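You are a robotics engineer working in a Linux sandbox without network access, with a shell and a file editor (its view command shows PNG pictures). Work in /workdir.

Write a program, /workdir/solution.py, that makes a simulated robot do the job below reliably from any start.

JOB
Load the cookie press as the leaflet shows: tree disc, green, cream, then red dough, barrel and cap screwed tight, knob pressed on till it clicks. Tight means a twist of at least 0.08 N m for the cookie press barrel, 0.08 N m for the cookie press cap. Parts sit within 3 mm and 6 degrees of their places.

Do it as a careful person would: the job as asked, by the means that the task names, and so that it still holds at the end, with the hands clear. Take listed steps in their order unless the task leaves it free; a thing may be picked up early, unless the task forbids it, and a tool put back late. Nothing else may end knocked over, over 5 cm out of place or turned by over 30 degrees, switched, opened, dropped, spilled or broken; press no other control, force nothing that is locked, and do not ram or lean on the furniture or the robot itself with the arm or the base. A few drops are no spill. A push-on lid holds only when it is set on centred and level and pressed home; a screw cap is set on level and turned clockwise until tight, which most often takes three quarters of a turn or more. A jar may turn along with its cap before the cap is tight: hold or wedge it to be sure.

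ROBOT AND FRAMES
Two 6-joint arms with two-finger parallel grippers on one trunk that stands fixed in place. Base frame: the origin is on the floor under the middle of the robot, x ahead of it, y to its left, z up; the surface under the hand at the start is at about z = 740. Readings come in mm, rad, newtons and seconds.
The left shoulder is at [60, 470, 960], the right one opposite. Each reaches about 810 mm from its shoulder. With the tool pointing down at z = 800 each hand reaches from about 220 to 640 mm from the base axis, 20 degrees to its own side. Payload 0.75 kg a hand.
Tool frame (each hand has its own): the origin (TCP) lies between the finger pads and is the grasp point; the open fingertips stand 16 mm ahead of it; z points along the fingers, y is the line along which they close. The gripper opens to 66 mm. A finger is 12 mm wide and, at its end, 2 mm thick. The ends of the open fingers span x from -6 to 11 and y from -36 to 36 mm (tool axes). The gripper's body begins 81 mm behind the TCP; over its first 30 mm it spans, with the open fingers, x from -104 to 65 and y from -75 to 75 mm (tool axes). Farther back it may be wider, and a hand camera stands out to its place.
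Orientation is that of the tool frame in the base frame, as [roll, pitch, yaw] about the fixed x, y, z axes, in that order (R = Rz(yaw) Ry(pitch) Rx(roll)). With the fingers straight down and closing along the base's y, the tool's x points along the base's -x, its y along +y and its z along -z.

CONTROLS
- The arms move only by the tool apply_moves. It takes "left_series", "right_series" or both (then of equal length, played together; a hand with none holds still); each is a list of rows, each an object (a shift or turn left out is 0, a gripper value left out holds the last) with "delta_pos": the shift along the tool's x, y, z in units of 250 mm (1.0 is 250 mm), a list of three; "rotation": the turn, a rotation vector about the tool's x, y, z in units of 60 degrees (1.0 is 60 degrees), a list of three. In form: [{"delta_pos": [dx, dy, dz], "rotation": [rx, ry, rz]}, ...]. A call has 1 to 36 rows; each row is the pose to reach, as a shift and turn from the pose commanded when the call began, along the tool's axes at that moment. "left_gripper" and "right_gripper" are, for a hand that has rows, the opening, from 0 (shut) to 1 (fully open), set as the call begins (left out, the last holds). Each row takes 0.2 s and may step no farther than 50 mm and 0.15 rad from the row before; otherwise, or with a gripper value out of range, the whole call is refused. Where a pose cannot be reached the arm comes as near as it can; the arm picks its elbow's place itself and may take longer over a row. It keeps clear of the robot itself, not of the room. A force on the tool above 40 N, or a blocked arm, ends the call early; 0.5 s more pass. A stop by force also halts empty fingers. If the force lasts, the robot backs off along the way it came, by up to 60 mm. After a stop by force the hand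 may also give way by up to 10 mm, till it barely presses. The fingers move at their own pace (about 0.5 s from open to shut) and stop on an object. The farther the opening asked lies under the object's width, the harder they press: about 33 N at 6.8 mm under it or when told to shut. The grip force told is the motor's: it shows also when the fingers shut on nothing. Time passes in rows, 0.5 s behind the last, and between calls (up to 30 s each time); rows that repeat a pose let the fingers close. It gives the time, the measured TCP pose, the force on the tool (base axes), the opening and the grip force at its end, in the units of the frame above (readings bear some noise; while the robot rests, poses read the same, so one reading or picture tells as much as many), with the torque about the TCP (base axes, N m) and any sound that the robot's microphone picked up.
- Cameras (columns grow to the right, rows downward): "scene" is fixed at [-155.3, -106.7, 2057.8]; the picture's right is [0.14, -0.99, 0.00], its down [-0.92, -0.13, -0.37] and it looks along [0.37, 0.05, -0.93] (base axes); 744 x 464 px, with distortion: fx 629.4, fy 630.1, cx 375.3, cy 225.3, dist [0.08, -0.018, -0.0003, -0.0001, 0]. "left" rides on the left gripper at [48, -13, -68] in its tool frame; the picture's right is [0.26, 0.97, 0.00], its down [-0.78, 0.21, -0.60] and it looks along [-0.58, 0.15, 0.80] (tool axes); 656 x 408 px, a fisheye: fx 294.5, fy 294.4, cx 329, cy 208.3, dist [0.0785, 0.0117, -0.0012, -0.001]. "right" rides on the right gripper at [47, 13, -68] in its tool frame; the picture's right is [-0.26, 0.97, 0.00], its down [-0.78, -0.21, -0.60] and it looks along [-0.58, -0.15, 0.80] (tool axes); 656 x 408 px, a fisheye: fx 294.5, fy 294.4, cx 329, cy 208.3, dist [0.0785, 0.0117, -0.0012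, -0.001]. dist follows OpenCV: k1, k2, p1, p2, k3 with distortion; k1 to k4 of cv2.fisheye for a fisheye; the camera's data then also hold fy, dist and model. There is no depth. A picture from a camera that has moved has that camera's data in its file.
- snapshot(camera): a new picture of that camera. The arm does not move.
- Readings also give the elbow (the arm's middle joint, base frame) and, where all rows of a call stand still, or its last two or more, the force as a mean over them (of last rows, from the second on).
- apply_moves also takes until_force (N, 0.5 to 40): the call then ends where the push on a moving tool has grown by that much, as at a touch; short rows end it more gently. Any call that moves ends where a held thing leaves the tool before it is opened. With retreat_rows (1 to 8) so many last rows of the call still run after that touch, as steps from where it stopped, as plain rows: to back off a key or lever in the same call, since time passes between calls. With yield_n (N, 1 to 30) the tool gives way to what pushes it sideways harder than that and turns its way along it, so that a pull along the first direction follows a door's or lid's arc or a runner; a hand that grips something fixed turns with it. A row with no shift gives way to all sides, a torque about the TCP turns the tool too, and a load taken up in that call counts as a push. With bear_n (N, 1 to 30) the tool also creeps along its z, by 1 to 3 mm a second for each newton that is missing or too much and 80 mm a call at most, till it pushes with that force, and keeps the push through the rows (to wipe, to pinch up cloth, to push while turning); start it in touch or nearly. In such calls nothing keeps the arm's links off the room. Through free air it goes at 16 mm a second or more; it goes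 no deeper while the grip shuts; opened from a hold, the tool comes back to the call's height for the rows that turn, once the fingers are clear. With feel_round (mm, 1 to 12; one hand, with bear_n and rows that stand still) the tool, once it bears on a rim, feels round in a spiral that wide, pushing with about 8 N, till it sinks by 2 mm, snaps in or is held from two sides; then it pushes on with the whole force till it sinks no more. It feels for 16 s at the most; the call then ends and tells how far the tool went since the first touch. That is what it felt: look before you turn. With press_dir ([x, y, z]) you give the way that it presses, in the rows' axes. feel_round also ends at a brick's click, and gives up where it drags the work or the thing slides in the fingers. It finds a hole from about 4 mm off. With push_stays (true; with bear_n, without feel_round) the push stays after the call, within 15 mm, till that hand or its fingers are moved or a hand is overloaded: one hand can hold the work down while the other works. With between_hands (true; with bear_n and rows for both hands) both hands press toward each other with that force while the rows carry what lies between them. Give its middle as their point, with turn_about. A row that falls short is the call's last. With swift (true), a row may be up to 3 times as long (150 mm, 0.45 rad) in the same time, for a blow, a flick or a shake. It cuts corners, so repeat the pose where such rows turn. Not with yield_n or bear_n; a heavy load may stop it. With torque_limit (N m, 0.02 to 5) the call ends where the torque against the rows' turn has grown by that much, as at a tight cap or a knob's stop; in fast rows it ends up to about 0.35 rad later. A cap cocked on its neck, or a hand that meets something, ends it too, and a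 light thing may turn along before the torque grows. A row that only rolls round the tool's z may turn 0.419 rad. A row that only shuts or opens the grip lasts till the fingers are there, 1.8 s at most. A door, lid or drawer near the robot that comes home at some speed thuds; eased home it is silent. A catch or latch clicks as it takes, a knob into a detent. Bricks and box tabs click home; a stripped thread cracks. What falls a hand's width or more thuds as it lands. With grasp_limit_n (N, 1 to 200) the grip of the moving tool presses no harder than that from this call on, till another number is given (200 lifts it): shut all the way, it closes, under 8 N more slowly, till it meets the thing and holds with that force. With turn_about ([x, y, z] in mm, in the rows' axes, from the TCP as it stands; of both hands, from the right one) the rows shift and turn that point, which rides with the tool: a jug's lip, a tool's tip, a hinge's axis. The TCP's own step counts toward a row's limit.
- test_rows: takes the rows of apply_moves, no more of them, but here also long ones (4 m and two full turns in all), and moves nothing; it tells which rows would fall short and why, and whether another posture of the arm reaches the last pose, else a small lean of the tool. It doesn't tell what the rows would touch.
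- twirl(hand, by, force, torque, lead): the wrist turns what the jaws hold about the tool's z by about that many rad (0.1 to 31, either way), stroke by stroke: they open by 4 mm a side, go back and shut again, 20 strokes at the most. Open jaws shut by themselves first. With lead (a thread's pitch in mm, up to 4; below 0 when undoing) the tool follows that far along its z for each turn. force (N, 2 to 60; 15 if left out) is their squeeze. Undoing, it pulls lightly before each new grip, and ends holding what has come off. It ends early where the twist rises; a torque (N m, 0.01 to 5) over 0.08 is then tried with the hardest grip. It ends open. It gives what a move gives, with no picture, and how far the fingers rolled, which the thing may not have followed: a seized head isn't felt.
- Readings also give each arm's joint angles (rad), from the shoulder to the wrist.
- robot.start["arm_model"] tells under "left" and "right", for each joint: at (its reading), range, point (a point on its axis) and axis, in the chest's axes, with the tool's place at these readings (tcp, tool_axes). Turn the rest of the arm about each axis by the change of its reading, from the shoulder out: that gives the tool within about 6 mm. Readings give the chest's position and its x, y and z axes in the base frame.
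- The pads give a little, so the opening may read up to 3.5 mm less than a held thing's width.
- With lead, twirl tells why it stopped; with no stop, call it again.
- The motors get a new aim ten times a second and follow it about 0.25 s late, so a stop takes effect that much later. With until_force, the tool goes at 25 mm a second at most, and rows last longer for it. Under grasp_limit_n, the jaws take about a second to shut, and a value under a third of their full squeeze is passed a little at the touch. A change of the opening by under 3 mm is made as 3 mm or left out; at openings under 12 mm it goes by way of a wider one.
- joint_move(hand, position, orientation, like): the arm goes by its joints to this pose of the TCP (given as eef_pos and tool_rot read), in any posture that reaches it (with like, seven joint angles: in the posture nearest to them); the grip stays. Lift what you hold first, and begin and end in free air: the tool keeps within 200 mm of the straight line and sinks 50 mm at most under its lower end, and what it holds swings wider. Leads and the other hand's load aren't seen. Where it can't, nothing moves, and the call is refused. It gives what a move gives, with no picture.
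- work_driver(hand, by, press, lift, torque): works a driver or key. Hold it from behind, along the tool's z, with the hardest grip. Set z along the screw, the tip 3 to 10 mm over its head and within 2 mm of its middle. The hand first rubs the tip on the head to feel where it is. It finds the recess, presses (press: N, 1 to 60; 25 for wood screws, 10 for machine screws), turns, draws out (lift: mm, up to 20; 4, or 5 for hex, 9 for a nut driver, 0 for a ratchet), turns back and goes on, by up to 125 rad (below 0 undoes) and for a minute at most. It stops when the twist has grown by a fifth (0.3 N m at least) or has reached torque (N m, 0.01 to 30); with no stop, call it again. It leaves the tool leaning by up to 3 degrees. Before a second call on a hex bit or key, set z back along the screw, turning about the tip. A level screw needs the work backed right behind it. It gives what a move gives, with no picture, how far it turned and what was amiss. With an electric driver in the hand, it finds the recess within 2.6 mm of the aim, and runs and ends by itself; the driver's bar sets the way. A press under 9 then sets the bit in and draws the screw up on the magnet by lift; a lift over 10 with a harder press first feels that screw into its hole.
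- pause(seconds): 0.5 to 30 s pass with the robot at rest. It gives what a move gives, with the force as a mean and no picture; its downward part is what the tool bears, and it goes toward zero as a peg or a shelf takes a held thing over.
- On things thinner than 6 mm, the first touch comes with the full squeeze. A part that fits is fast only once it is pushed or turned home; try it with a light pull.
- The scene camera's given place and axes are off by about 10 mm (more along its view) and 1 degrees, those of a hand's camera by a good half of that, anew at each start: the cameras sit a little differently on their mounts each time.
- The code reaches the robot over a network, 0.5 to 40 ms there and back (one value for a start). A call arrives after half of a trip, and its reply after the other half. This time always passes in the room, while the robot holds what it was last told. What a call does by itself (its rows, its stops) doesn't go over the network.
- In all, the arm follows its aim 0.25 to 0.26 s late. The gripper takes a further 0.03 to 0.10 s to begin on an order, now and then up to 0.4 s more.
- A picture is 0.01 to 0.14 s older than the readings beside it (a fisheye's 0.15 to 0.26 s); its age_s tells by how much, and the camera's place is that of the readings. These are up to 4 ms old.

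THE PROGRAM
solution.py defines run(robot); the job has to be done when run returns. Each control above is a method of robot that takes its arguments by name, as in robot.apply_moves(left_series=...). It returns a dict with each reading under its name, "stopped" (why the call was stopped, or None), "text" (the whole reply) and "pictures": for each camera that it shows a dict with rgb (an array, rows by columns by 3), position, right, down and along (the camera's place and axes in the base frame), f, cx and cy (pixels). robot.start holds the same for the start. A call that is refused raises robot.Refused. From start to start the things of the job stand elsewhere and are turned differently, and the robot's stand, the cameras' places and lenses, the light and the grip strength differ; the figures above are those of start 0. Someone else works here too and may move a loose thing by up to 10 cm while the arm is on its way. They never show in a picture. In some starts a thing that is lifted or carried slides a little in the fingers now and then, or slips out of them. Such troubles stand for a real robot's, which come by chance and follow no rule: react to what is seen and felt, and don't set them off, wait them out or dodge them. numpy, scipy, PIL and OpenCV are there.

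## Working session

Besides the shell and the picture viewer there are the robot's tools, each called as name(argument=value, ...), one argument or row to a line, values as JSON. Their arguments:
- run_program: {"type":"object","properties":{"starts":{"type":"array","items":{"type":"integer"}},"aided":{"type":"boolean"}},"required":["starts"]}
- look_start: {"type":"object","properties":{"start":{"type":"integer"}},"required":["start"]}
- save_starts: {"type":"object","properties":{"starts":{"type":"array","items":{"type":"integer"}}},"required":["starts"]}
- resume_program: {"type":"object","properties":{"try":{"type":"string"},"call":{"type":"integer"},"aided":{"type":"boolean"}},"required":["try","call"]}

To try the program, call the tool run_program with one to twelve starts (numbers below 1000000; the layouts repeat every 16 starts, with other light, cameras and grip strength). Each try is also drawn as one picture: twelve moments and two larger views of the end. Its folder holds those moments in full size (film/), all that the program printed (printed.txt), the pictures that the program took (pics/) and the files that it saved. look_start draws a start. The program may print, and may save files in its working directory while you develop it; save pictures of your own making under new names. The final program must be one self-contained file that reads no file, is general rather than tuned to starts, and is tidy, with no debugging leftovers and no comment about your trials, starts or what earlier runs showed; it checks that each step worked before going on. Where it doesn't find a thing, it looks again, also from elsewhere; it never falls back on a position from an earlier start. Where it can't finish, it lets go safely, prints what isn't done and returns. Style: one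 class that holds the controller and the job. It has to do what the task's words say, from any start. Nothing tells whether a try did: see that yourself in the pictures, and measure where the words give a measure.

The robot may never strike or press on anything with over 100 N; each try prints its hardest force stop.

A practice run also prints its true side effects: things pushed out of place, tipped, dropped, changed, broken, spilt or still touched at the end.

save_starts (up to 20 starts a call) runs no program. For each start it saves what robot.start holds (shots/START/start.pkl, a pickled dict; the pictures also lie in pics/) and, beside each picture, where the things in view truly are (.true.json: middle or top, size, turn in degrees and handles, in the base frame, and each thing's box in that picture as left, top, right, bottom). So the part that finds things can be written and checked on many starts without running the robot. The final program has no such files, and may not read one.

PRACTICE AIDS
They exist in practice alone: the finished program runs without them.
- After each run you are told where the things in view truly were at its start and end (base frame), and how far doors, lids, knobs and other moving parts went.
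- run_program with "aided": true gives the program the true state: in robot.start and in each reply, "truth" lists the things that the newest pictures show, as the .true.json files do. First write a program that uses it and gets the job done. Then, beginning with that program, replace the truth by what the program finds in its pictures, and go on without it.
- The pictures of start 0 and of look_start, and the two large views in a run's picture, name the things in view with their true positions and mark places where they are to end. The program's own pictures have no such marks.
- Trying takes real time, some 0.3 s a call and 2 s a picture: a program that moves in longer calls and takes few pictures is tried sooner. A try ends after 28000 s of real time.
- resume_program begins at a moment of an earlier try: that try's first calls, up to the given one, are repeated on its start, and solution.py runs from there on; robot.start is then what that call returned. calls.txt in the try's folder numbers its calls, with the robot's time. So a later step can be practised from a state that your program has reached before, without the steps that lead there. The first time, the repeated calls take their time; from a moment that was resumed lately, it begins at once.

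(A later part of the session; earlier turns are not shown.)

View /workdir/runs/054_start156/film.png

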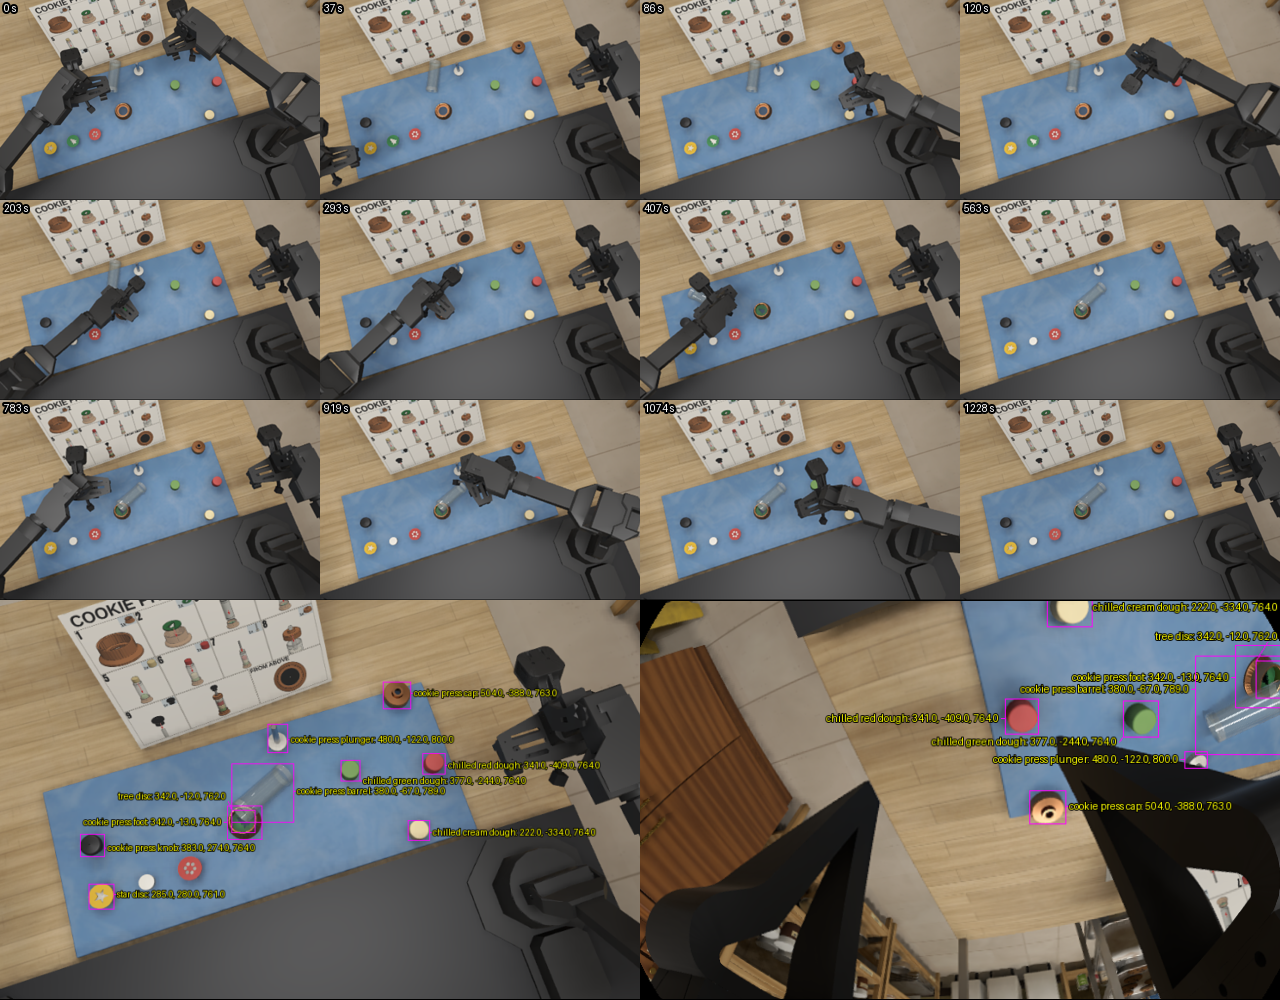

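```bash
cd /workdir; head -c 600 runs/054_start156/calls.txt; echo; awk '{print}' runs/054_start156/calls.txt | cut -c1-110 | sed -n '150,290p'
```

```text
1 0.8 s joint_move
2 1.7 s apply_moves
3 6.1 s apply_moves
4 6.8 s joint_move
5 7.6 s apply_moves
6 10.1 s apply_moves
7 12.2 s apply_moves
8 12.3 s snapshot
9 14.7 s apply_moves
10 14.7 s snapshot
11 17.4 s apply_moves
12 17.5 s snapshot
13 21.5 s apply_moves
14 24.4 s apply_moves
15 24.4 s snapshot
16 26.8 s apply_moves
17 26.8 s snapshot
18 29.6 s apply_moves
19 29.6 s snapshot
20 33.6 s apply_moves
21 37.4 s apply_moves
22 37.5 s snapshot
23 39.4 s apply_moves
24 39.5 s snapshot
25 43.2 s apply_moves
26 43.3 s snapshot
27 51.1 s apply_moves
28 54.8 s apply_moves
29 54.8 s snapshot
30 62.6 
150 325.0 s apply_moves
151 327.1 s apply_moves
152 329.4 s apply_moves
153 331.5 s apply_moves
154 332.7 s apply_moves
155 336.2 s apply_moves
156 336.2 s snapshot
157 338.6 s apply_moves
158 338.6 s snapshot
159 345.7 s apply_moves
160 348.0 s apply_moves
161 348.1 s snapshot
162 350.8 s apply_moves
163 353.1 s apply_moves
164 354.0 s apply_moves
165 354.8 s apply_moves
166 355.7 s apply_moves
167 357.0 s apply_moves
168 361.4 s apply_moves
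169 361.4 s snapshot
170 363.0 s apply_moves
171 363.1 s snapshot
172 364.6 s apply_moves
173 364.7 s snapshot
174 371.9 s apply_moves
175 372.0 s snapshot
176 374.8 s apply_moves
177 374.8 s snapshot
178 377.3 s apply_moves
179 378.0 s apply_moves
180 379.4 s apply_moves
181 380.4 s apply_moves
182 381.5 s apply_moves
183 386.5 s apply_moves
184 389.0 s apply_moves
185 389.0 s snapshot
186 391.8 s apply_moves
187 394.2 s apply_moves
188 395.1 s apply_moves
189 395.9 s apply_moves
190 396.8 s apply_moves
191 398.1 s apply_moves
192 407.3 s apply_moves
193 409.5 s apply_moves
194 409.5 s snapshot
195 412.1 s apply_moves
196 412.1 s snapshot
197 414.8 s apply_moves
198 415.5 s apply_moves
199 416.9 s apply_moves
200 417.9 s apply_moves
201 419.0 s apply_moves
202 424.0 s apply_moves
203 426.3 s apply_moves
204 426.4 s snapshot
205 428.9 s apply_moves
206 431.3 s apply_moves
207 432.2 s apply_moves
208 432.9 s apply_moves
209 433.9 s apply_moves
210 435.2 s apply_moves
211 439.7 s apply_moves
212 439.7 s snapshot
213 442.3 s apply_moves
214 442.4 s snapshot
215 444.8 s apply_moves
216 445.5 s apply_moves
217 447.0 s apply_moves
218 447.9 s apply_moves
219 449.1 s apply_moves
220 453.0 s apply_moves
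221 453.1 s snapshot
222 455.6 s apply_moves
223 455.7 s snapshot
224 458.8 s apply_moves
225 461.2 s apply_moves
226 463.6 s apply_moves
227 465.9 s apply_moves
228 468.3 s apply_moves
229 470.6 s apply_moves
230 473.0 s apply_moves
231 474.5 s apply_moves
232 475.7 s apply_moves
233 477.8 s apply_moves
234 480.0 s apply_moves
235 482.1 s apply_moves
236 483.1 s apply_moves
237 483.8 s apply_moves
238 484.8 s apply_moves
239 492.5 s apply_moves
240 495.5 s apply_moves
241 496.2 s apply_moves
242 497.3 s apply_moves
243 498.1 s apply_moves
244 499.2 s apply_moves
245 501.6 s apply_moves
246 505.7 s apply_moves
247 505.8 s snapshot
248 508.5 s apply_moves
249 508.5 s snapshot
250 512.7 s apply_moves
251 512.8 s snapshot
252 520.6 s apply_moves
253 524.7 s apply_moves
254 524.7 s snapshot
255 532.5 s apply_moves
256 533.5 s apply_moves
257 533.5 s snapshot
258 535.9 s apply_moves
259 535.9 s snapshot
260 539.9 s apply_moves
261 539.9 s snapshot
262 545.7 s apply_moves
263 545.7 s snapshot
264 553.5 s apply_moves
265 557.2 s apply_moves
266 557.3 s snapshot
267 562.9 s apply_moves
268 565.6 s apply_moves
269 565.7 s snapshot
270 568.2 s apply_moves
271 568.3 s snapshot
272 572.4 s apply_moves
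273 572.5 s snapshot
274 580.5 s apply_moves
275 584.4 s apply_moves
276 584.5 s snapshot
277 592.5 s apply_moves
278 593.4 s apply_moves
279 593.5 s snapshot
280 595.8 s apply_moves
281 595.9 s snapshot
282 599.6 s apply_moves
283 599.7 s snapshot
284 605.4 s apply_moves
285 605.5 s snapshot
286 613.2 s apply_moves
287 617.0 s apply_moves
288 617.0 s snapshot
289 624.3 s apply_moves
290 628.0 s apply_moves
```

```bash
cd /workdir; wc -l src/*; cat src/80_job.py
```

```text
  162 src/10_kin.py
  156 src/20_shapes.py
  245 src/30_camera.py
  198 src/40_find.py
  201 src/50_plan.py
   18 src/55_const.py
  160 src/60_motion.py
  158 src/65_survey.py
  122 src/70_handle.py
  235 src/75_fit.py
  233 src/80_job.py
    4 src/90_main.py
 1892 total
    # ------------------------------------------------------------ the steps

    def offer(self, arm, name, level, either_end=False):
        """Fetches a part and holds it over a level of the press, or for None over the rod's end."""
        if not self.press_views:
            self.inspect(arm)
        if level is None:
            centre = on_axis(self.at_seat("plunger"), SHAPES["plunger"].height)
        else:
            centre = on_axis(self.press, level)
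        self.fetch(name, arm, either_end)
        return centre, self.present(arm, centre)

    def fit_disc(self, name):
        arm = self.left
        if name not in self.fitted:
            self.shift("foot", self.station_for_barrel)
            self.aim(arm, *self.offer(arm, name, SHAPES["foot"].height + 5), gap=0.0)
            self.set_fitted([name])
            self.withdraw(arm)
        self.confirm(arm, name)

    def fit_barrel(self, name):
        """Screws the barrel in. Its ends look alike, so it is turned over if the first one doesn't bite."""
        arm = self.left
        for _ in range(4):
            if name not in self.fitted:
                self.shift("foot", self.station_for_barrel)
                self.enter(arm, *self.offer(arm, name, SHAPES["foot"].height, either_end=not self.ends_known))
                self.set_fitted(self.fitted + [name])
            self.take_hold(arm, name)
            tight, self.press_views = self.screw_down(arm), []
            if self.foot_follows(arm):
                self.withdraw(arm)
                if tight:
                    return
            else:
                self.set_fitted(self.fitted[:-1])
                arm.held.body, arm.held.grasp, self.ends_known = flipped(arm.held.body), len(GRASPS[name]) - 1, True
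                self.put(arm, self.plan(name, fitter=arm))
                self.confirm(arm, "disc")
        raise RuntimeError("the barrel doesn't get tight")

    def station_for_barrel(self, spots):
        return station_cost(self.left, spots, 785, 935)

    def station_for_loading(self, spots):
        """The cost of each spot for work by the right arm, with the left one able to reach the rod."""
        return station_cost(self.right, spots, 890, 1005) + np.where(radius("left", spots) < 755, 0, np.inf)

    def move_press(self):
        """Takes the press to where it can be loaded, after clearing that place."""
        here = self.press.base + lattice(np.eye(3), (15, 15, 0), 15.0)
        if self.cleared and np.isfinite(self.station_for_loading(here)).any():
            return
        spots = free_spots(self.board, 30.0)
        near = {name: norm(spots[:, :2] - middle(body)[:2]) for name, body in self.parts.items() if name != "foot"}
        cost = self.station_for_loading(spots)
        for name, distance in near.items():
            cost += np.where(distance < 110, 1 if name in SEATS else np.inf, np.maximum(170 - distance, 0) * 0.002)
        station = spots[cost.argmin()]
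        for name in near:
            if near[name][cost.argmin()] < 110:
                self.shift(name, lambda spots: np.minimum(station_cost(self.right, spots, 770, 860), 1.5)
                           + np.where(norm((spots - station)[:, :2]) > 140, 0, np.inf))
        self.shift("foot", lambda spots: np.where(norm((spots - station)[:, :2]) < 10, 0, np.inf))
        self.cleared, self.press_views = True, []

    def fit_dough(self, name):
        arm = self.right
        if name not in self.fitted:
            self.move_press()
            self.enter(arm, *self.offer(arm, name, MOUTH, either_end=True))
            self.set_fitted(self.fitted + [name])
            self.lift(arm, on_axis(self.press, MOUTH)[2] + 21 - tool_pose(arm)[0][2], 3)
            self.withdraw(arm)
        self.confirm(arm, name)

    def fit_plunger(self, name):
        arm = self.right
        if name not in self.fitted:
            self.move_press()
            self.enter(arm, *self.offer(arm, name, MOUTH))
            self.set_fitted(self.fitted + [name])
            self.lift(arm, on_axis(self.press, SEATS[name])[2] + 3 - self.height_of(arm), 5)
            self.withdraw(arm)
        self.confirm(arm, name)

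    def fit_cap(self, name):
        arm = self.right
        if name not in self.fitted:
            self.move_press()
            top, axes = self.offer(arm, name, None)
            self.enter(arm, top, axes, tip=15)
            self.set_fitted(self.fitted + [name])
            mouth = on_axis(self.press, MOUTH)
            above = tool_for(arm.held.body, make_body(SHAPES[name], mouth + UP * 18), axes)[0]
            self.play(arm, self.line(arm, above, axes, 6))
            self.enter(arm, mouth, axes)
        self.take_hold(arm, name)
        if not self.screw_down(arm):
            raise RuntimeError("the cap doesn't get tight")
        self.withdraw(arm)
        self.confirm(arm, name)
        if self.at_seat(name).base[2] > on_axis(self.press, SEATS[name] + 3.5)[2]:
            raise RuntimeError("the cap has not come down on the barrel")

    def clamp_rod(self, arm):
        """Holds the rod from the side, the fingers resting on the cap, so that the dough is spared the push."""
        axes, boss = pointing(bearing(arm.hand, self.press.base), np.pi / 2), SEATS["cap"] + SHAPES["cap"].height
        self.inspect_side(arm)
        p = on_axis(self.press, boss + 17) - axes[:, 2] * 6
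        self.play(arm, self.line(arm, p - axes[:, 2] * 60, axes), **{arm.hand + "_gripper": 0.6})
        self.ease(arm, p, axes, unit(UP - axes[:, 2]) * 8, learn=0)
        self.grip(arm, 17)
        self.lift(arm, -18, 3)
        self.play(arm, [arm.goal] * 3, **{arm.hand + "_gripper": 0.0})
        self.play(arm, [arm.goal] * 3)
        if not 7 < arm.width < 14:
            raise RuntimeError("the rod is not between the fingers")

    def unclamp_rod(self, arm):
        self.play(arm, [arm.goal] * 2, **{arm.hand + "_gripper": 17 / 66})
        self.yield_to_work(arm)
        self.lift(arm, 8, 3)
        self.grip(arm, 40)
        self.back_off(arm, 110)
        self.play(arm, self.swing(arm, self.park_pose(arm)))

    def fit_knob(self, name):
        arm = self.right
        if name not in self.fitted:
            self.move_press()
            top, axes = self.offer(arm, name, None)
            self.heard = ""
            self.enter(arm, top, axes)
            self.set_fitted(self.fitted + [name])
            self.sink(arm, top[2] - 9)
        if "snap" not in self.heard:
            self.take_hold(arm, name)
            try:
                self.clamp_rod(self.left)
                for force in range(8, 37, 4):
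                    if "snap" not in self.heard:
                        self.bear(arm, force)
                self.yield_to_work(arm)
                self.withdraw(arm)
            finally:
                self.unclamp_rod(self.left)
        if "snap" not in self.heard:
            raise RuntimeError("the knob has not clicked")
        if arm.held:
            self.withdraw(arm)
        self.confirm(arm, name)

    def free_hands(self):
        """Lets go of what is fitted or lost, takes both hands up and sets down what they still hold."""
        for arm in self.arms:
            if arm.push:
                self.yield_to_work(arm)
            held = arm.held
            if held and (held.name in self.fitted or not self.holds(arm)):
                self.let_go(arm)
                if held.name not in self.fitted:
                    self.parts[held.name].doubt = 100.0
            height = tool_pose(arm)[0][2]
            if height < 1000:
                self.play(arm, self.line(arm, *tool_pose(arm, self.raised(arm, arm.goal, height + 60)), step=8))
        for arm in self.arms:
            if arm.held:
                self.put(arm, self.plan(arm.held.name,
                                        spot_cost=lambda spots: np.minimum(station_cost(arm, spots, 770, 900), 1.5)))

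    def adopt(self, name):
        """Counts a part as fitted if it has come to sit in the press all the same."""
        body = self.parts.get(name)
        near = not body or norm((middle(body) - self.press.base)[:2]) < 40
        if name not in self.fitted and near and not self.press.doubt and self.press.axis[2] > 0.99:
            self.examine(name)
            if self.seated(name) or self.in_mouth(name):
                self.set_fitted(self.fitted + [name])
        self.press_views = []

    def recover(self, name):
        """Frees the hands after a trouble in a part's step and finds out where everything is now."""
        blocked, self.blocked = self.blocked, None
        self.free_hands()
        self.adopt(name)
        doubtful = [part for part, body in self.parts.items() if body.doubt]
        if len(doubtful) == 1 and all(part in self.parts or part in self.fitted for part in SEATS):
            self.look_for(doubtful[0])
        else:
            self.look_round()
        self.adopt(name)
        if blocked:
            self.make_room(blocked)

    def persist(self, step, *name):
        """Runs the survey or a part's step, and again after each trouble."""
        trouble = None
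        for _ in range(7 if name else 3):
            try:
                if trouble and name:
                    self.recover(*name)
                return step(*name)
            except (RuntimeError, self.robot.Refused, ValueError, LookupError) as new:
                trouble = new
        raise trouble

    def stand_down(self):
        """Leaves the hands empty and clear of the work."""
        for _ in range(2):
            try:
                self.free_hands()
                for arm in self.arms if self.board is not None else ():
                    self.follow_route(arm, self.park_pose(arm), 66, 2)
                return
            except Exception as error:
                print("Trouble in standing down: %s." % error)

    def run(self):
        steps = {"disc": self.fit_disc, "barrel": self.fit_barrel, "green": self.fit_dough, "cream": self.fit_dough,
                 "red": self.fit_dough, "plunger": self.fit_plunger, "cap": self.fit_cap, "knob": self.fit_knob}
        try:
            self.persist(self.survey)
            for name in list(steps):
                self.persist(steps[name], name)
                del steps[name]
            print("The cookie press is loaded.")
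        except Exception as error:
            print("Stopped, as %s. Not fitted: %s." % (error, ", ".join(steps)))
        self.stand_down()
```

```bash
cd /workdir; cat src/70_handle.py src/75_fit.py
```

```text
    # ------------------------------------------------------------ picking and placing

    def holds(self, arm):
        """Whether the fingers stand as wide as the part that they should hold."""
        kind = arm.held.body.shape.kind
        return not arm.held.dropped and -(7.5 if kind == "dough" else 4.5) < arm.width - GRIPS[kind][0] < 2.5

    def check_grip(self, arm):
        if not self.holds(arm):
            raise RuntimeError("the %s is not in the hand" % arm.held.name)

    def gauge(self, arm, views):
        """Measures how the held part sits between the fingers, in which it may have slid or swung."""
        self.check_grip(arm)
        views, pads, found = [in_tool_axes(view) for view in views], np.array([3.0, 0, 8]), []
        for angle in np.arange(-4, 5) * (0.06 if arm.held.body.shape.height > 60 else 0.1):
            swung = placed(arm.held.body, pads - turn(1, angle) @ pads, turn(1, angle))
            body = search_body(swung, views, lattice(np.eye(3), (6, 0, 9), 0.6))
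            found.append((body.support - 0.12 * abs(angle), body))
        body = max(found, key=lambda pair: pair[0])[1]
        arm.held.body = fit_body(body, views, (3, 0.3, 3, 0.006, 0.06, 0.003), reaches=(5, 4, 3, 2))

    def pick(self, name, hop):
        """Looks at a part twice on the way in, takes it and lifts it."""
        arm, axes, self.parts[name] = hop.arm, hop.axes, hop.body
        meant = grasped(hop.body.shape, hop.grasp)
        p, axes = tool_for(meant, hop.body, axes)
        far = [q for q in (solve(arm, p - axes[:, 2] * back, axes) for back in (95, 80, 65, 50)) if q[2] > 0.5]
        self.travel(arm, far[0] if far else np.full(6, np.nan), hop.opening)
        p, axes = tool_for(meant, self.refit(name, [self.watch(arm)]), axes)
        self.ease(arm, p - axes[:, 2] * 36, axes)
        self.close_on(arm, name, self.refit(name, [self.watch(arm)], 4.0), hop.grasp, axes)
        del self.parts[name]
        self.lift(arm, 30)

    def close_on(self, arm, name, body, grasp, axes):
        p, axes = tool_for(grasped(body.shape, grasp), body, axes)
        self.ease(arm, p - UP * 2.5 * (name == "disc"), axes, unit(UP - axes[:, 2]) * 14, learn=0)
        self.grip(arm, 0, GRIPS[body.shape.kind][1])
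        self.play(arm, [None] * 2)
        body = seen_from(body, *tool_pose(arm))
        body.axis, body.base[1] = unit(body.axis * [1, 0, 1]), 0
        arm.held = Record(name=name, body=body, grasp=grasp, dropped=False)
        self.check_grip(arm)

    def let_go(self, arm):
        """Opens the fingers and notes where the part was left."""
        held, arm.held = arm.held, None
        if held.name not in self.fitted:
            self.parts[held.name] = come_to_rest(placed(held.body, *tool_pose(arm)))
        self.grip(arm, GRIPS[held.body.shape.kind][2])

    def put(self, arm, hop):
        """Sets the held part down on the board, going no lower once the arm is held up."""
        p, axes = tool_for(arm.held.body, hop.place, hop.place_axes)
        self.travel(arm, solve(arm, p + UP * 35, axes), rest=0)
        self.ease(arm, p + UP * 20, axes)
        self.gauge(arm, [self.watch(arm)])
        p, axes = tool_for(arm.held.body, hop.place, axes)
        for height in (9, -1.5):
            if tool_pose(arm)[0][2] < tool_pose(arm, arm.goal)[0][2] + 6.5:
                self.ease(arm, p + UP * height, axes, UP * 10, learn=0)
        self.yield_to_work(arm)
        self.let_go(arm)
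        self.back_off(arm, 50)

    def plan(self, name, either_end=False, **goal):
        holder = next((arm for arm in self.arms if arm.held and arm.held.name == name), None)
        body = in_hand(holder) if holder else self.parts[name]
        bodies = [body, flipped(body)] if either_end and not holder else [body]
        balls = balls_of(self.others(name) + self.pedestals * (name != "disc"))
        if name == "foot" and not holder:
            balls = np.vstack([balls, balls_of([body])[body.shape.balls[:, 0] > MOUTH]])
        held = (holder, holder.held.grasp) if holder else None
        hop = plan_hop(self.arms, bodies, balls, self.board, held=held, **goal)
        if hop is None:
            self.blocked = name
            raise RuntimeError("there is no way to take the %s" % name)
        return hop

    def fetch(self, name, arm, either_end=False):
        """Gets a part into an arm's fitting grasp, setting it down on the way as often as needed."""
        for _ in range(6):
            hop = self.plan(name, either_end, fitter=arm)
            if not hop.arm.held:
                self.pick(name, hop)
            if hop.place is None:
                return
            self.put(hop.arm, hop)
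        raise RuntimeError("the %s can't be brought to hand" % name)

    def shift(self, name, spot_cost):
        """Stands a part upright on a spot of low cost, unless it stands well already."""
        for _ in range(6):
            body = self.parts.get(name)
            if body and body.axis[2] > 0.99 and on_board(self.board, body.base, 30) and \
                    np.isfinite(spot_cost(body.base + lattice(np.eye(3), (8, 8, 0), 8.0))).any():
                return
            hop = self.plan(name, PARTS[name][0] == "dough", spot_cost=spot_cost)
            if not hop.arm.held:
                self.pick(name, hop)
            self.put(hop.arm, hop)
            self.press_views = [] if name == "foot" else self.press_views
        raise RuntimeError("the %s can't be brought to its place" % name)

    def make_room(self, name):
        """Moves the nearest of the job's other parts farther from one that can't be taken."""
        spot = middle(self.parts[name])
        gaps = {other: elbow_room(body, np.zeros((1, 3)), balls_of([self.parts[name]]))[0] - 0.3 * body.shape.height
                for other, body in self.parts.items() if other in SEATS and other != name}
        other = min(gaps, key=gaps.get)
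        least = norm((middle(self.parts[other]) - spot)[:2]) + 35

        def spot_cost(spots):
            away = norm((spots - spot)[:, :2])
            if other != "foot":
                cost = np.min([station_cost(arm, spots, 770, 860) for arm in self.arms], 0)
            else:
                cost = self.station_for_loading(spots) if "barrel" in self.fitted else self.station_for_barrel(spots)
            return cost + np.where(away > least, np.maximum(200 - away, 0) * 0.005, np.inf)

        self.shift(other, spot_cost)
    # ------------------------------------------------------------ work on the press

    @property
    def press(self):
        return self.parts["foot"]

    def set_fitted(self, names):
        """Notes which parts belong to the press."""
        self.fitted = names
        layers = [(PARTS[name][0], SEATS[name]) for name in ["foot"] + names]
        rigid = [layer for layer in layers if layer[0] in ("foot", "barrel", "cap")]
        loose = [layer for layer in layers if layer not in rigid]
        self.press.shape = make_shape("press" if "barrel" in names else "foot", rigid, loose)
        for name in names:
            self.parts.pop(name, None)

    def work_axes(self, arm, height):
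        """Tool axes for work straight over the press, rolled away from tall neighbours if need be."""
        rolls = np.array([0, 0.5, -0.5, 1, -1, 1.5, -1.5])
        axes = pointing(np.full(len(rolls), bearing(arm.hand, self.press.base)), 0.0, rolls)
        cost = pose_cost(arm, self.press.base + UP * height, axes, 66, balls_of(self.others("foot")), self.board)
        return axes[(cost + 0.05 * abs(rolls)).argmin()]

    def inspect(self, arm, height=0.0):
        """Measures the press with the empty hand from three places, above that height and above all that is on it."""
        close = [body for body in self.parts.values() if norm((middle(body) - self.press.base)[:2]) < 60]
        height = max([height] + [on_axis(body, z)[2] - BOARD_Z for body in close for z in (0, body.shape.height)])
        axes, views = self.work_axes(arm, height), []
        for x, y, z in ((-26, -13 * SIDE[arm.hand], 52), (-8, 22, 42), (-8, -22, 42)):
            p = on_axis(self.press, height) + axes @ [x, y, -z]
            if views:
                self.play(arm, self.line(arm, p, axes) + [solve(arm, p, axes)] * 3)
            else:
                self.travel(arm, solve(arm, p, axes), 66)
            views.append(self.watch(arm))
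        self.press_views = views
        if not any(self.in_mouth(name) for name in DOUGHS):
            self.parts["foot"] = make_body(self.press.shape, np.r_[self.press.base[:2], BOARD_Z])
            self.refit("foot", views, 14.0)

    def inspect_side(self, arm):
        """Measures the press from the side, where the knob doesn't hide it."""
        axes, boss = pointing(bearing(arm.hand, self.press.base), np.pi / 2), SEATS["cap"] + SHAPES["cap"].height
        self.travel(arm, solve(arm, on_axis(self.press, boss + 18) - axes[:, 2] * 110, axes), 66, 0)
        self.ease(arm, on_axis(self.press, boss - 15) - axes[:, 2] * 85, axes)
        self.press_views = [self.snap(arm)]
        seen = search_body(self.press, self.press_views, lattice(axes, (7, 7, 6), 1.0))
        seen = fit_body(seen, self.press_views, (3, 3, 2, 0.01, 0.01, 0.01), axes)
        if seen.match < 0.7 * sure_match(seen.shape):
            raise self.lost("foot")
        self.parts["foot"] = seen

    def examine(self, name):
        """Inspects the press as suits a part's step."""
        if name == "knob":
            self.inspect_side(self.left)
        else:
            arm = self.left if name in ("disc", "barrel") else self.right
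            self.inspect(arm, SEATS[name] + SHAPES[PARTS[name][0]].height)

    def at_seat(self, name):
        """Fits a part at its seat in the press, from the views of the last inspection."""
        kind, seat = PARTS[name][0], on_axis(self.press, SEATS[name])
        rest = [(PARTS[part][0], SEATS[part]) for part in self.fitted if part != name]
        screens = [make_body(make_shape("foot", [("foot", 0)], rest), self.press.base, self.press.axis)]
        shifts, lean = lattice(np.eye(3), (1.5, 1.5, 8), 0.75), 0.2 if kind == "disc" else 0.02
        body = search_body(make_body(SHAPES[kind], seat), self.press_views, shifts, screens)
        return fit_body(body, self.press_views, (1, 1, 2, lean, lean, lean), others=screens, reaches=(4, 3, 2))

    def seated(self, name):
        """Whether the last inspection shows a part at its seat: a dough by its colour, the others by their edges."""
        if PARTS[name][0] == "dough":
            top = ring(self.press, SEATS[name] + SHAPES["dough"].height, 3.5)
            return share_of(name, self.press_views[0], top, 0.2) > 0.6 and not self.in_mouth(name)
        body = self.at_seat(name)
        rise = middle(body)[2] - on_axis(self.press, SEATS[name] + body.shape.height / 2)[2]
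        if name == "disc" and (rise > 5 or not self.in_mouth(name)):
            return False
        return body.match > 0.37 and abs(rise) < 10 and body.axis[2] > 0.99

    def in_mouth(self, name):
        """Whether a dough's colour fills the barrel's mouth, or the disc's shows in the foot."""
        if name == "disc":
            return share_of(name, self.press_views[0], ring(self.press, 20, 17), 0.25) > 0.3
        mouth = ring(self.press, MOUTH + 3, 15)
        return name in HUES and all(share_of(name, view, mouth, 0.14) > 0.85 for view in self.press_views[1:])

    def tamp(self, arm, level):
        """Lowers the fingertips on a wedged part, twice crosswise, pushing it lightly down to a level."""
        for roll in (0.0, 1.5):
            axes = self.work_axes(arm, level) @ turn(2, roll)
            p = on_axis(self.press, level) - axes @ [4, 0, 16]
            self.travel(arm, solve(arm, p + UP * 40, axes), 22)
            for height in range(24, -1, -4):
                self.play(arm, self.line(arm, p + UP * height) + [solve(arm, p + UP * height, axes)])
                if tool_pose(arm)[0][2] > p[2] + height + 5:
                    break
            self.lift(arm, 40)

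    def present(self, arm, mouth):
        """Brings the held part over a mouth, gauges it and sees that the press has stayed. Returns the tool's axes."""
        kept, shape = self.press, arm.held.body.shape
        target = make_body(shape, mouth)
        p, axes = tool_for(arm.held.body, target, self.work_axes(arm, mouth[2] - kept.base[2]))
        self.travel(arm, solve(arm, p + axes @ [-14, 14, -35], axes))
        views = [self.watch(arm)]
        self.ease(arm, p + axes @ [-16, -8, -30], axes, UP * 5)
        views.append(self.snap(arm))
        self.gauge(arm, views)
        slide = norm(middle(arm.held.body) - middle(grasped(shape, 0)))
        if slide > 10 or abs(arm.held.body.axis[0]) > (0.07 if shape.kind in ("barrel", "cap") else 0.25):
            raise RuntimeError("the %s has slid in the fingers" % arm.held.name)
        if norm((self.refit("foot", views[-1:], 10.0).base - kept.base)[:2]) > 5:
            raise self.lost("foot")
        self.parts["foot"] = kept
        return tool_for(arm.held.body, target, axes)[1]

    def height_of(self, arm, tip=0.0):
        return on_axis(in_hand(arm), tip)[2]

    def aim(self, arm, mouth, axes, tip=0.0, gap=4.0):
        """Stops the held part's point at height tip a gap above the mouth, so that the shoulder alone lowers it in."""
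        point, reach = on_axis(arm.held.body, tip), radius(arm.hand, mouth)
        goal = solve(arm, mouth - axes @ point, axes) - SHOULDER_ONLY * gap / reach
        for i in range(20):
            self.ease(arm, *tool_pose(arm, goal), learn=max(0.6 - 0.1 * i, 0.25))
            p, now = tool_pose(arm, arm.q + SHOULDER_ONLY * (self.height_of(arm, tip) - mouth[2]) / reach)
            if norm((p + now @ point - mouth)[:2]) < 0.3 + 0.005 * i ** 2:
                return
        raise RuntimeError("the arm doesn't come to rest over the press")

    def sink(self, arm, level, tip=0.0):
        """Lowers the held part's point to a level with the shoulder alone; returns how far it stays above."""
        drop = SHOULDER_ONLY * (self.height_of(arm, tip) - level) / radius(arm.hand, tool_pose(arm)[0])
        self.play(arm, [arm.goal + drop * t for t in (0.25, 0.5, 0.75, 1, 1)])
        return self.height_of(arm, tip) - level

    def enter(self, arm, mouth, axes, tip=0.0):
        """Lowers the held part 6 mm into a mouth, trying a little to each side where it lands on the rim."""
        for x, y in DITHER:
            self.aim(arm, mouth + axes @ [x, y, 0], axes, tip)
            short = self.sink(arm, mouth[2] - 6, tip)
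            if short < 3.5 or (short < 5 and self.sink(arm, self.height_of(arm, tip) - 3.5, tip) < 1.7):
                return
            self.sink(arm, mouth[2] + 12, tip)
            self.check_grip(arm)
        raise RuntimeError("the %s doesn't go in" % arm.held.name)

    def bear(self, arm, force):
        """Pushes down with about that force from where the arm stands."""
        if not arm.push:
            arm.goal = arm.q
        arm.push, arm.way = force, np.array([0, 1.0, 1, 0, 0, 0])
        self.play(arm, [arm.goal] * 3)

    def screw_down(self, arm):
        """Turns the held part clockwise, stroke by stroke, till the wrist lags for good; returns whether it did."""
        roll, lags = np.eye(6)[5] * SIDE[arm.hand], []
        for stroke in range(5):
            if stroke:
                self.grip(arm, 66)
                self.play(arm, self.swing(arm, arm.goal - roll * (2.6 + arm.goal @ roll)))
                self.grip(arm, 0)
                self.check_grip(arm)
            self.bear(arm, 12)
            tight = False
            while arm.goal @ roll < 2.3 and not tight:
                self.play(arm, self.swing(arm, arm.goal + roll * min(0.87, 2.6 - arm.goal @ roll)))
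                lags.append((arm.goal - arm.q) @ roll)
                tight = len(lags) > 6 and min(lags[-3:]) * STIFFNESS[5] > TIGHT
            self.yield_to_work(arm)
            if tight:
                break
        return tight

    def foot_follows(self, arm):
        """Lifts the barrel, moves it aside and looks whether the foot keeps its place in the picture.

        If it does, both are set down again.
        """
        p, axes = tool_pose(arm, arm.goal)
        self.press.base[:2] = placed(arm.held.body, p, axes).base[:2]
        points, brown = arm.held.body.base + lattice(np.eye(3), (45, 45, 0), 1.0), []
        for aside in (0, 22):
            goals = self.line(arm, p + UP * 45 - axes[:, 0] * aside, step=4)
            self.play(arm, goals + goals[-1:] * 3)
            self.check_grip(arm)
            red, blue, green = tints([in_tool_axes(self.snap(arm))], points).T
            brown.append((red > 0.05) & (blue < -0.03) & (green < 4.8))
        if (brown[0] & brown[1]).sum() < 0.5 * brown[0].sum() + 20:
            return False
        self.play(arm, self.line(arm, p + UP * 25, step=6))
        self.lift(arm, -27, 4)
        self.play(arm, [arm.goal] * 2)
        self.yield_to_work(arm)
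        return True

    def take_hold(self, arm, name):
        """Grasps a part that sits loosely on the press, unless the hand has it already."""
        if arm.held:
            return
        self.confirm(arm, name)
        body, axes = self.at_seat(name), self.work_axes(arm, SEATS[name] + GRASPS[name][0][0])
        p, axes = tool_for(grasped(body.shape, 0), body, axes)
        self.travel(arm, solve(arm, p + UP * 36, axes), GRIPS[name][2])
        if name == "knob":
            views = [self.snap(arm)]
            body = settle_fit(search_body(body, views, lattice(np.eye(3), (8, 8, 0), 0.7)), views, [])
        self.close_on(arm, name, body, 0, axes)

    def withdraw(self, arm):
        """Lets go of a fitted part and takes the hand up. Fingertips that the barrel holds shut are drawn out first."""
        _, squeeze, opening = GRIPS[arm.held.body.shape.kind]
        if arm.held.name in ("barrel", "cap"):
            self.press.base[:2] = middle(in_hand(arm))[:2]
        self.let_go(arm)
        for _ in range(4):
            if arm.width < opening - 12:
                self.grip(arm, 0, squeeze)
                self.lift(arm, 5, 2)
                self.grip(arm, opening)
        self.lift(arm, max(on_axis(self.press, self.press.shape.height)[2] + 40 - tool_pose(arm)[0][2], 25), 20)

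    def confirm(self, arm, name):
        """Looks whether a part is at its seat, and helps one along that has stuck on the way."""
        for _ in range(3):
            self.examine(name)
            if self.seated(name):
                return
            if not self.in_mouth(name):
                break
            self.tamp(arm, SEATS[name] + 3 if name == "disc" else MOUTH)
        self.set_fitted([part for part in self.fitted if part != name])
        raise RuntimeError("the %s is not at its seat" % name)
```

```bash
cd /workdir; cat src/55_const.py src/60_motion.py src/65_survey.py
```

```text
# ---------------------------------------------------------------- the job

# Survey views: the spot aimed at, from the board's middle (ahead, to the arm's own side); the tool's
# azimuth, tilt and roll; the camera's distance.
SURVEY = [(-60, 320, 0, 0, 0, 330), (100, 300, 0, 0.1, 0, 330), (0, 250, 0, 0, 1.5, 310),
          (-110, 170, 0.3, 0.15, 2.7, 330), (110, 130, 0.2, 0.2, 0, 330), (-60, 50, 0.3, 0, 0, 320),
          (60, 60, 1.0, 0.45, 0.9, 380), (-20, 180, 0.5, 0, -1.6, 310), (60, 200, -0.4, 0.4, 0, 430)]
OUTLOOKS = [(25, 30), (-70, -40), (50, -45), (-35, 75)]  # shifts of those spots for later looks

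# Height of each part's underside over the foot's, when it is fitted, and of the barrel's mouth.
SEATS = {"foot": 0, "disc": 11, "barrel": 14, "green": 14, "cream": 42, "red": 70, "plunger": 98, "cap": 127,
         "knob": 185.5}
MOUTH = 139.0
DOUGHS = ("green", "cream", "red")
TIGHT = 0.16  # N m, twice what is asked
SHOULDER_ONLY = np.eye(6)[1]
# Where a part is tried after it has landed on a rim, in the tool's x and y.
DITHER = [(0, 0), (0, 0), (1, 0), (-1, 0), (0, 1), (0, -1), (1.8, 0.8), (-1.8, -0.8), (1.8, -0.8), (-1.8, 0.8)]

class CookiePressLoader:
    """Drives both arms by their hand cameras and loads the press step by step.

    A step that doesn't go as planned raises RuntimeError and is begun again after a new look.
    """

    def __init__(self, robot):
        self.robot, self.reply = robot, robot.start
        self.left, self.right = self.arms = [self.make_arm(hand) for hand in SIDE]
        self.board, self.outlooks = None, itertools.cycle(OUTLOOKS)
        self.parts, self.pedestals, self.fitted, self.press_views = {}, [], [], []
        self.heard, self.cleared, self.ends_known, self.blocked = "", False, False, None

    def make_arm(self, hand):
        start, q = self.robot.start, read_joints(hand, self.robot.start)
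        picture, (p, axes) = start["pictures"][hand], forward(hand, q)[:2]
        camera = Rotation.from_matrix(np.c_[picture["right"], picture["down"], picture["along"]]).as_matrix()
        return Record(hand=hand, q=q, goal=q, aim=None, way=np.zeros(6), trim=np.zeros(6), push=0.0, held=None,
                      stops=[], width=start[hand + "_width"], balance=np.ones(3), model=np.zeros(len(MODEL_SPREAD)),
                      mount=(axes.T @ (picture["position"] - p), axes.T @ camera))

    # ------------------------------------------------------------ motion

    def note(self, reply):
        self.reply = reply
        self.heard += "".join(line for line in reply["text"].splitlines() if line.startswith("heard"))
        for arm in self.arms:
            arm.q, arm.width = read_joints(arm.hand, reply), reply[arm.hand + "_width"]

    def anchor(self, arm):
        """Commands the arm to where it stands, so that later rows start from a known pose."""
        arm.goal, arm.way, arm.push = arm.q, np.zeros(6), 0.0
        arm.aim = arm.goal - trail(arm, arm.goal)
        p, axes = forward(arm.hand, arm.aim)[:2]
        try:
            self.note(self.robot.joint_move(hand=arm.hand, position=p.tolist(), like=np.insert(arm.aim, 2, 0).tolist(),
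                                            orientation=Rotation.from_matrix(axes).as_euler("xyz").tolist()))
        except self.robot.Refused:
            arm.aim = arm.q

    def play(self, arm, goals, **options):
        """Leads the joints through goals, aiming off for droop and friction. None relaxes them where they are."""
        aims = [arm.aim]
        for goal in goals:
            if goal is None:
                arm.way = np.zeros(6)
            else:
                arm.way, arm.goal = np.clip(arm.way + (goal - arm.goal) / 0.002, -1, 1), goal
            last, aim = aims[-1], arm.goal - trail(arm, arm.goal)
            p, axes = forward(arm.hand, np.array([last, aim]))[:2]
            angle = max(norm(unrot(axes[0].T @ axes[1])), abs(aim - last).max())
            count = int(max(norm(p[1] - p[0]) / 42, angle / 0.13)) + 1
            aims += [last + (aim - last) * (i + 1) / count for i in range(count)]
        for first in range(0, len(aims) - 1, 36):
            p, axes = forward(arm.hand, np.array(aims[first:first + 37]))[:2]
            rows = [{"delta_pos": (axes[0].T @ (p[i] - p[0]) / 250).tolist(),
                     "rotation": (unrot(axes[0].T @ axes[i]) / np.radians(60)).tolist()} for i in range(1, len(p))]
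            self.note(self.robot.apply_moves(**{arm.hand + "_series": rows}, **options))
            if self.reply["stopped"] or "hand out of reach" in self.reply["text"]:
                reason = self.reply["stopped"] or "a move fell short"
                for each in self.arms:
                    self.anchor(each)
                if "left the tool" not in reason:
                    arm.stops.append(tool_pose(arm))
                    raise RuntimeError(reason)
                if arm.held:
                    arm.held.dropped = True
                    raise RuntimeError("the %s has slipped from the hand" % arm.held.name)
                nearest = np.argmin([np.inf if goal is None else abs(goal - arm.q).max() for goal in goals])
                return self.play(arm, goals[nearest:], **options)
        arm.aim = aims[-1]

    def line(self, arm, p, axes=None, step=25.0, start=None):
        """Joint goals that take the tool straight to a pose."""
        p0, axes0 = tool_pose(arm, arm.goal if start is None else start)
        spin = np.zeros(3) if axes is None else unrot(axes0.T @ axes)
        count = int(max(norm(p - p0) / step, norm(spin) / 0.1)) + 1
        t = np.arange(1, count + 1)[:, None] / count
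        goals = solve(arm, p0 + (p - p0) * t, axes0 @ rot(spin * t))
        if np.isnan(goals).any():
            raise RuntimeError("a pose is out of reach")
        return list(goals)

    def swing(self, arm, goal, start=None):
        """Joint goals that turn all joints evenly to a posture."""
        start = arm.goal if start is None else start
        p, axes = forward(arm.hand, np.linspace(start, goal, 9))[:2]
        angle = norm(unrot(np.swapaxes(axes[:-1], 1, 2) @ axes[1:])).max()
        return list(np.linspace(start, goal, int(8 * max(norm(np.diff(p, axis=0)).max() / 30, angle / 0.11)) + 2)[1:])

    def grip(self, arm, width, force=200):
        self.play(arm, [None])
        self.play(arm, [None], **{arm.hand + "_gripper": min(width / 66, 1.0)}, grasp_limit_n=force)

    def snap(self, arm):
        return make_view(arm, self.robot.snapshot(camera=arm.hand)["pictures"][arm.hand])

    def ease(self, arm, p, axes, back=UP * 14, learn=0.5):
        """Comes to rest at a pose from a little way back, each joint beyond its friction."""
        goal = solve(arm, p, axes)
        lead = solve(arm, p + back, axes) - goal
        if np.isnan(lead).any():
            raise RuntimeError("a pose is out of reach")
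        lead = np.where(lead < -0.002, -1, 1) * np.maximum(abs(lead), [0.006, 0.01, 0.01, 0.012, 0.012, 0.012])
        ramp = [goal + lead * t for t in (1, 0.7, 0.45, 0.25, 0.1, 0, 0, 0)]
        self.play(arm, self.line(arm, *tool_pose(arm, ramp[0]))[:-1] + ramp + [None])
        arm.trim = np.clip(arm.trim + learn * (arm.q - goal), -0.015, 0.015)

    def yield_to_work(self, arm):
        """Takes all strain off an arm that touches something, leaving it where it is."""
        arm.goal, arm.push = arm.q, 0.0
        self.play(arm, [None, None])

    def raised(self, arm, q, level):
        """The posture with the tool lifted to a level, drawn in toward the shoulder as far as it must be."""
        p, axes = tool_pose(arm, q)
        inward = -heading(bearing(arm.hand, p)) * np.arange(0, 200, 15.0)[:, None]
        options = solve(arm, p + UP * max(level - p[2], 0) + inward, np.tile(axes, (len(inward), 1, 1)))
        able = (options[:, 2] > min(q[2], 0.6) - 0.01) & (abs(options - q).max(1) < 1.2)
        return options[able.argmax()] if able.any() else q

    def room_along(self, arm, postures, balls):
        """The least gap that the hand and what it holds keep from everything on a path."""
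        p, axes = tool_pose(arm, np.array(postures))
        gap = clearance(p, axes, arm.width if arm.held else 66, balls, self.board).min()
        for *centre, size in balls_of([arm.held.body] if arm.held else []):
            points = p + axes @ centre
            nearest = (norm(points[:, None] - balls[:, :3]) - balls[:, 3]).min()
            gap = min(gap, headroom(self.board, points).min() - size, nearest - size)
        return gap

    def travel(self, arm, goal, opening=None, rest=2):
        """Goes to a posture by the lowest way that is clear: up, across and down."""
        if np.isnan(goal).any():
            raise RuntimeError("a pose is out of reach")
        for other in self.arms:
            if other is not arm and not other.held and abs(other.goal - self.park_pose(other)).max() > 0.1:
                self.follow_route(other, self.park_pose(other), 66, 0)
        self.follow_route(arm, goal, opening, rest)

    def follow_route(self, arm, goal, opening, rest):
        balls, routes = balls_of([*self.parts.values(), *self.pedestals]), []
        for level in (0, 830, 860, 890, 920, 950, 985, 1020, 1060, 1100):
            up, down = self.raised(arm, arm.goal, level), self.raised(arm, goal, level)
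            crossing = self.swing(arm, down, up)
            route = self.swing(arm, up) + crossing + self.swing(arm, goal, down)
            routes.append((self.room_along(arm, crossing, balls), route))
            if routes[-1][0] > 18:
                break
        options = {} if opening is None or arm.held else {arm.hand + "_gripper": opening / 66}
        self.play(arm, max(routes, key=lambda route: route[0])[1] + [goal] * rest, **options)

    def back_off(self, arm, distance):
        p, axes = tool_pose(arm, arm.goal)
        self.play(arm, self.line(arm, p - axes[:, 2] * distance, step=15))

    def lift(self, arm, height, step=12.0):
        self.play(arm, self.line(arm, tool_pose(arm, arm.goal)[0] + UP * height, step=step))

    # ------------------------------------------------------------ looking

    def park_pose(self, arm):
        return solve(arm, np.array([250.0, -470 * SIDE[arm.hand], 1040.0]), pointing(0.0))

    def viewpoint(self, arm, target, azimuth, tilt, roll, distance):
        """A posture whose camera has the target well in view, leaning the tool out as far as it must."""
        for lean in np.arange(0, 1.2, 0.1):
            axes = rot(np.cross(heading(bearing(arm.hand, target)), UP) * lean) @ pointing(azimuth, tilt, roll)
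            ray = axes @ unit(np.array([-0.38, 0.1 * -SIDE[arm.hand], 1.0]))
            q = solve(arm, target - ray * distance - axes @ arm.mount[0], axes)
            if within_limits(q):
                return q
        return None

    def viewpoints(self, arm, wishes):
        """Postures for those of the wished views that keep the hand off the shoulder and well above everything."""
        extra = max([865.0] + [on_axis(body, body.shape.height)[2] for body in self.parts.values()]) - 865
        postures = [self.viewpoint(arm, *wish[:-1], wish[-1] + extra) for wish in wishes]
        poses = [(q, tool_pose(arm, q)[0]) for q in postures if q is not None]
        return [q for q, p in poses if radius(arm.hand, p) > 200 and p[2] > 925 + extra
                and p[0] < self.board[0] + 65 + (p[2] - TABLE_Z) * 0.72]

    def board_postures(self, arm, shift=(0, 0)):
        s, centre = SIDE[arm.hand], np.r_[self.board[:2] + shift, BOARD_Z]
        return self.viewpoints(arm, [(centre + [ahead, -s * aside, 0], s * azimuth, tilt, s * roll, distance)
                                     for ahead, aside, azimuth, tilt, roll, distance in SURVEY])

    def views_from(self, arm, postures, direct=False):
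        """Pictures from the postures, or from as near as the arm gets. Direct moves end with the hand parked."""
        views = []
        for i, q in enumerate(postures):
            opening = 66 if i % 3 == 0 else 14
            try:
                if direct:
                    self.play(arm, self.swing(arm, q) + [q, q], **{arm.hand + "_gripper": opening / 66})
                else:
                    self.travel(arm, q, opening)
            except RuntimeError as trouble:
                if "fell short" not in str(trouble):
                    raise
            views.append(self.snap(arm))
        if direct:
            self.play(arm, self.swing(arm, self.park_pose(arm)), **{arm.hand + "_gripper": 1.0})
        return views

    def survey(self):
        """Looks the board over with both hand cameras, calibrates the arms by it and finds the parts."""
        self.parts = {}
        for arm in self.arms:
            arm.model[:] = 0
            self.anchor(arm)
            self.play(arm, self.swing(arm, self.raised(arm, arm.goal, 1040)))
            self.play(arm, self.swing(arm, self.park_pose(arm)))
        views = []
        for arm in self.arms:
            s = SIDE[arm.hand]
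            mine = self.views_from(arm, [solve(arm, np.array([x, -s * y, 1040.0]), pointing(0.0))
                                         for x, y in ((230, 390), (400, 300), (260, 100))], direct=True)
            find_mount(arm, mine)
            views += mine
        self.board = find_board(views)
        for arm in self.arms:
            views += self.views_from(arm, self.board_postures(arm), direct=True)
        calibrate(self.arms, views, self.board, [], (60, 40, 25, 15, 8, 4, 3))
        for arm in self.arms:
            arm.balance = find_balance([view for view in views if view.arm is arm], self.board)
        missing = self.locate(PARTS, views)
        landmarks = [body for body in self.parts.values() if body.axis[2] > 0.999 and body.match > 0.5]
        for body in landmarks:
            body.axis, body.base[2] = UP, np.round(body.base[2], -1)
        calibrate(self.arms, views, self.board, landmarks, (4, 3, 2, 2))
        if missing:
            self.look_round()
        self.pedestals = [self.parts[name] for name in ("disc", "flower", "star") if name in self.parts]

    def locate(self, names, views):
        """Confirms the named parts where they were, or searches the views. Returns those not surely found."""
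        chart, sought, unsure = tint_map(views, self.board), {}, []
        for name in names:
            old = self.parts.pop(name, None)
            body = old and find_again(old, views, self.others(name))
            if body:
                self.parts[name] = body
            else:
                sought[name] = old
        for name, old in sought.items():
            body = find_part(name, old, views, self.board, chart, self.others(name))
            if body and old and name == "barrel" and body.axis @ old.axis < 0:
                body = Record(**{**vars(body), **vars(flipped(body))})
            if body or old:
                self.parts[name] = body or old
            if not body or body.match < sure_match(body.shape):
                unsure.append(name)
        return unsure

    def look_round(self):
        """Looks for all loose parts again, and from ever other places while one is missing."""
        names, views = [name for name in PARTS if name not in self.fitted], []
        for attempt in range(len(OUTLOOKS)):
            if names and (attempt < 2 or any(name in SEATS and name not in self.parts for name in names)):
                shift = next(self.outlooks)
                for arm in self.arms:
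                    views += self.views_from(arm, self.board_postures(arm, shift))
                names = self.locate(names, views[-36:])
        for name in names:
            if name not in SEATS:
                self.parts.pop(name, None)
            elif name not in self.parts:
                raise RuntimeError("the %s is nowhere to be seen" % name)
            else:
                self.parts[name].doubt = 0.0

    def look_for(self, name):
        """Searches for a part round the place where it was last seen, and then all over the board."""
        spot = np.r_[middle(self.parts[name])[:2], BOARD_Z]
        arm = min(self.arms, key=lambda arm: radius(arm.hand, spot))
        azimuth = bearing(arm.hand, spot)
        wishes = [(spot + heading(azimuth + angle) * 50, azimuth, 0.0, roll, 350)
                  for angle, roll in ((0, 0), (1.6, 0.7), (3.1, 0), (-1.6, -0.7))]
        views = self.views_from(arm, self.viewpoints(arm, wishes))
        if len(views) < 3 or self.locate([name], views):
            self.look_round()

    def watch(self, arm):
        """Takes a picture and makes sure that no bare board shows in it where a part should be."""
        view = self.snap(arm)
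        near = {name: body for name, body in self.parts.items()
                if norm(middle(body) - view.eye) < 350 and not body.doubt}
        bodies, masked = [*near.values()] + ([in_hand(arm)] if arm.held else []), Record(**vars(view))
        mask_fingers(masked, [body for body in bodies if body.shape.kind in ("barrel", "press")])
        for name, body in near.items():
            if is_missing(body, masked):
                raise self.lost(name)
        return view

    def lost(self, name):
        """Notes that a part has left its place, and returns the error to raise."""
        self.parts[name].doubt = 100.0
        return RuntimeError("the %s is not where it was" % name)

    def others(self, name):
        return [body for other, body in self.parts.items() if other != name]

    def screens(self, name, view):
        """The bodies that may hide a part in a view, with the one in that hand."""
        near = [body for body in self.others(name) if norm(middle(body) - middle(self.parts[name])) < 220]
        return near + ([in_hand(view.arm, view.q)] if view.arm.held else [])

    def refit(self, name, views, reach=7.0):
        """Finds a part again in close views, near where it was."""
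        body, screens = self.parts[name], self.screens(name, views[-1])
        body = settle_fit(search_body(body, views, lattice(np.eye(3), (reach, reach, 0), 0.7), screens), views, screens)
        if body.match < 0.7 * sure_match(body.shape):
            raise self.lost(name)
        self.parts[name] = body
        return body
```

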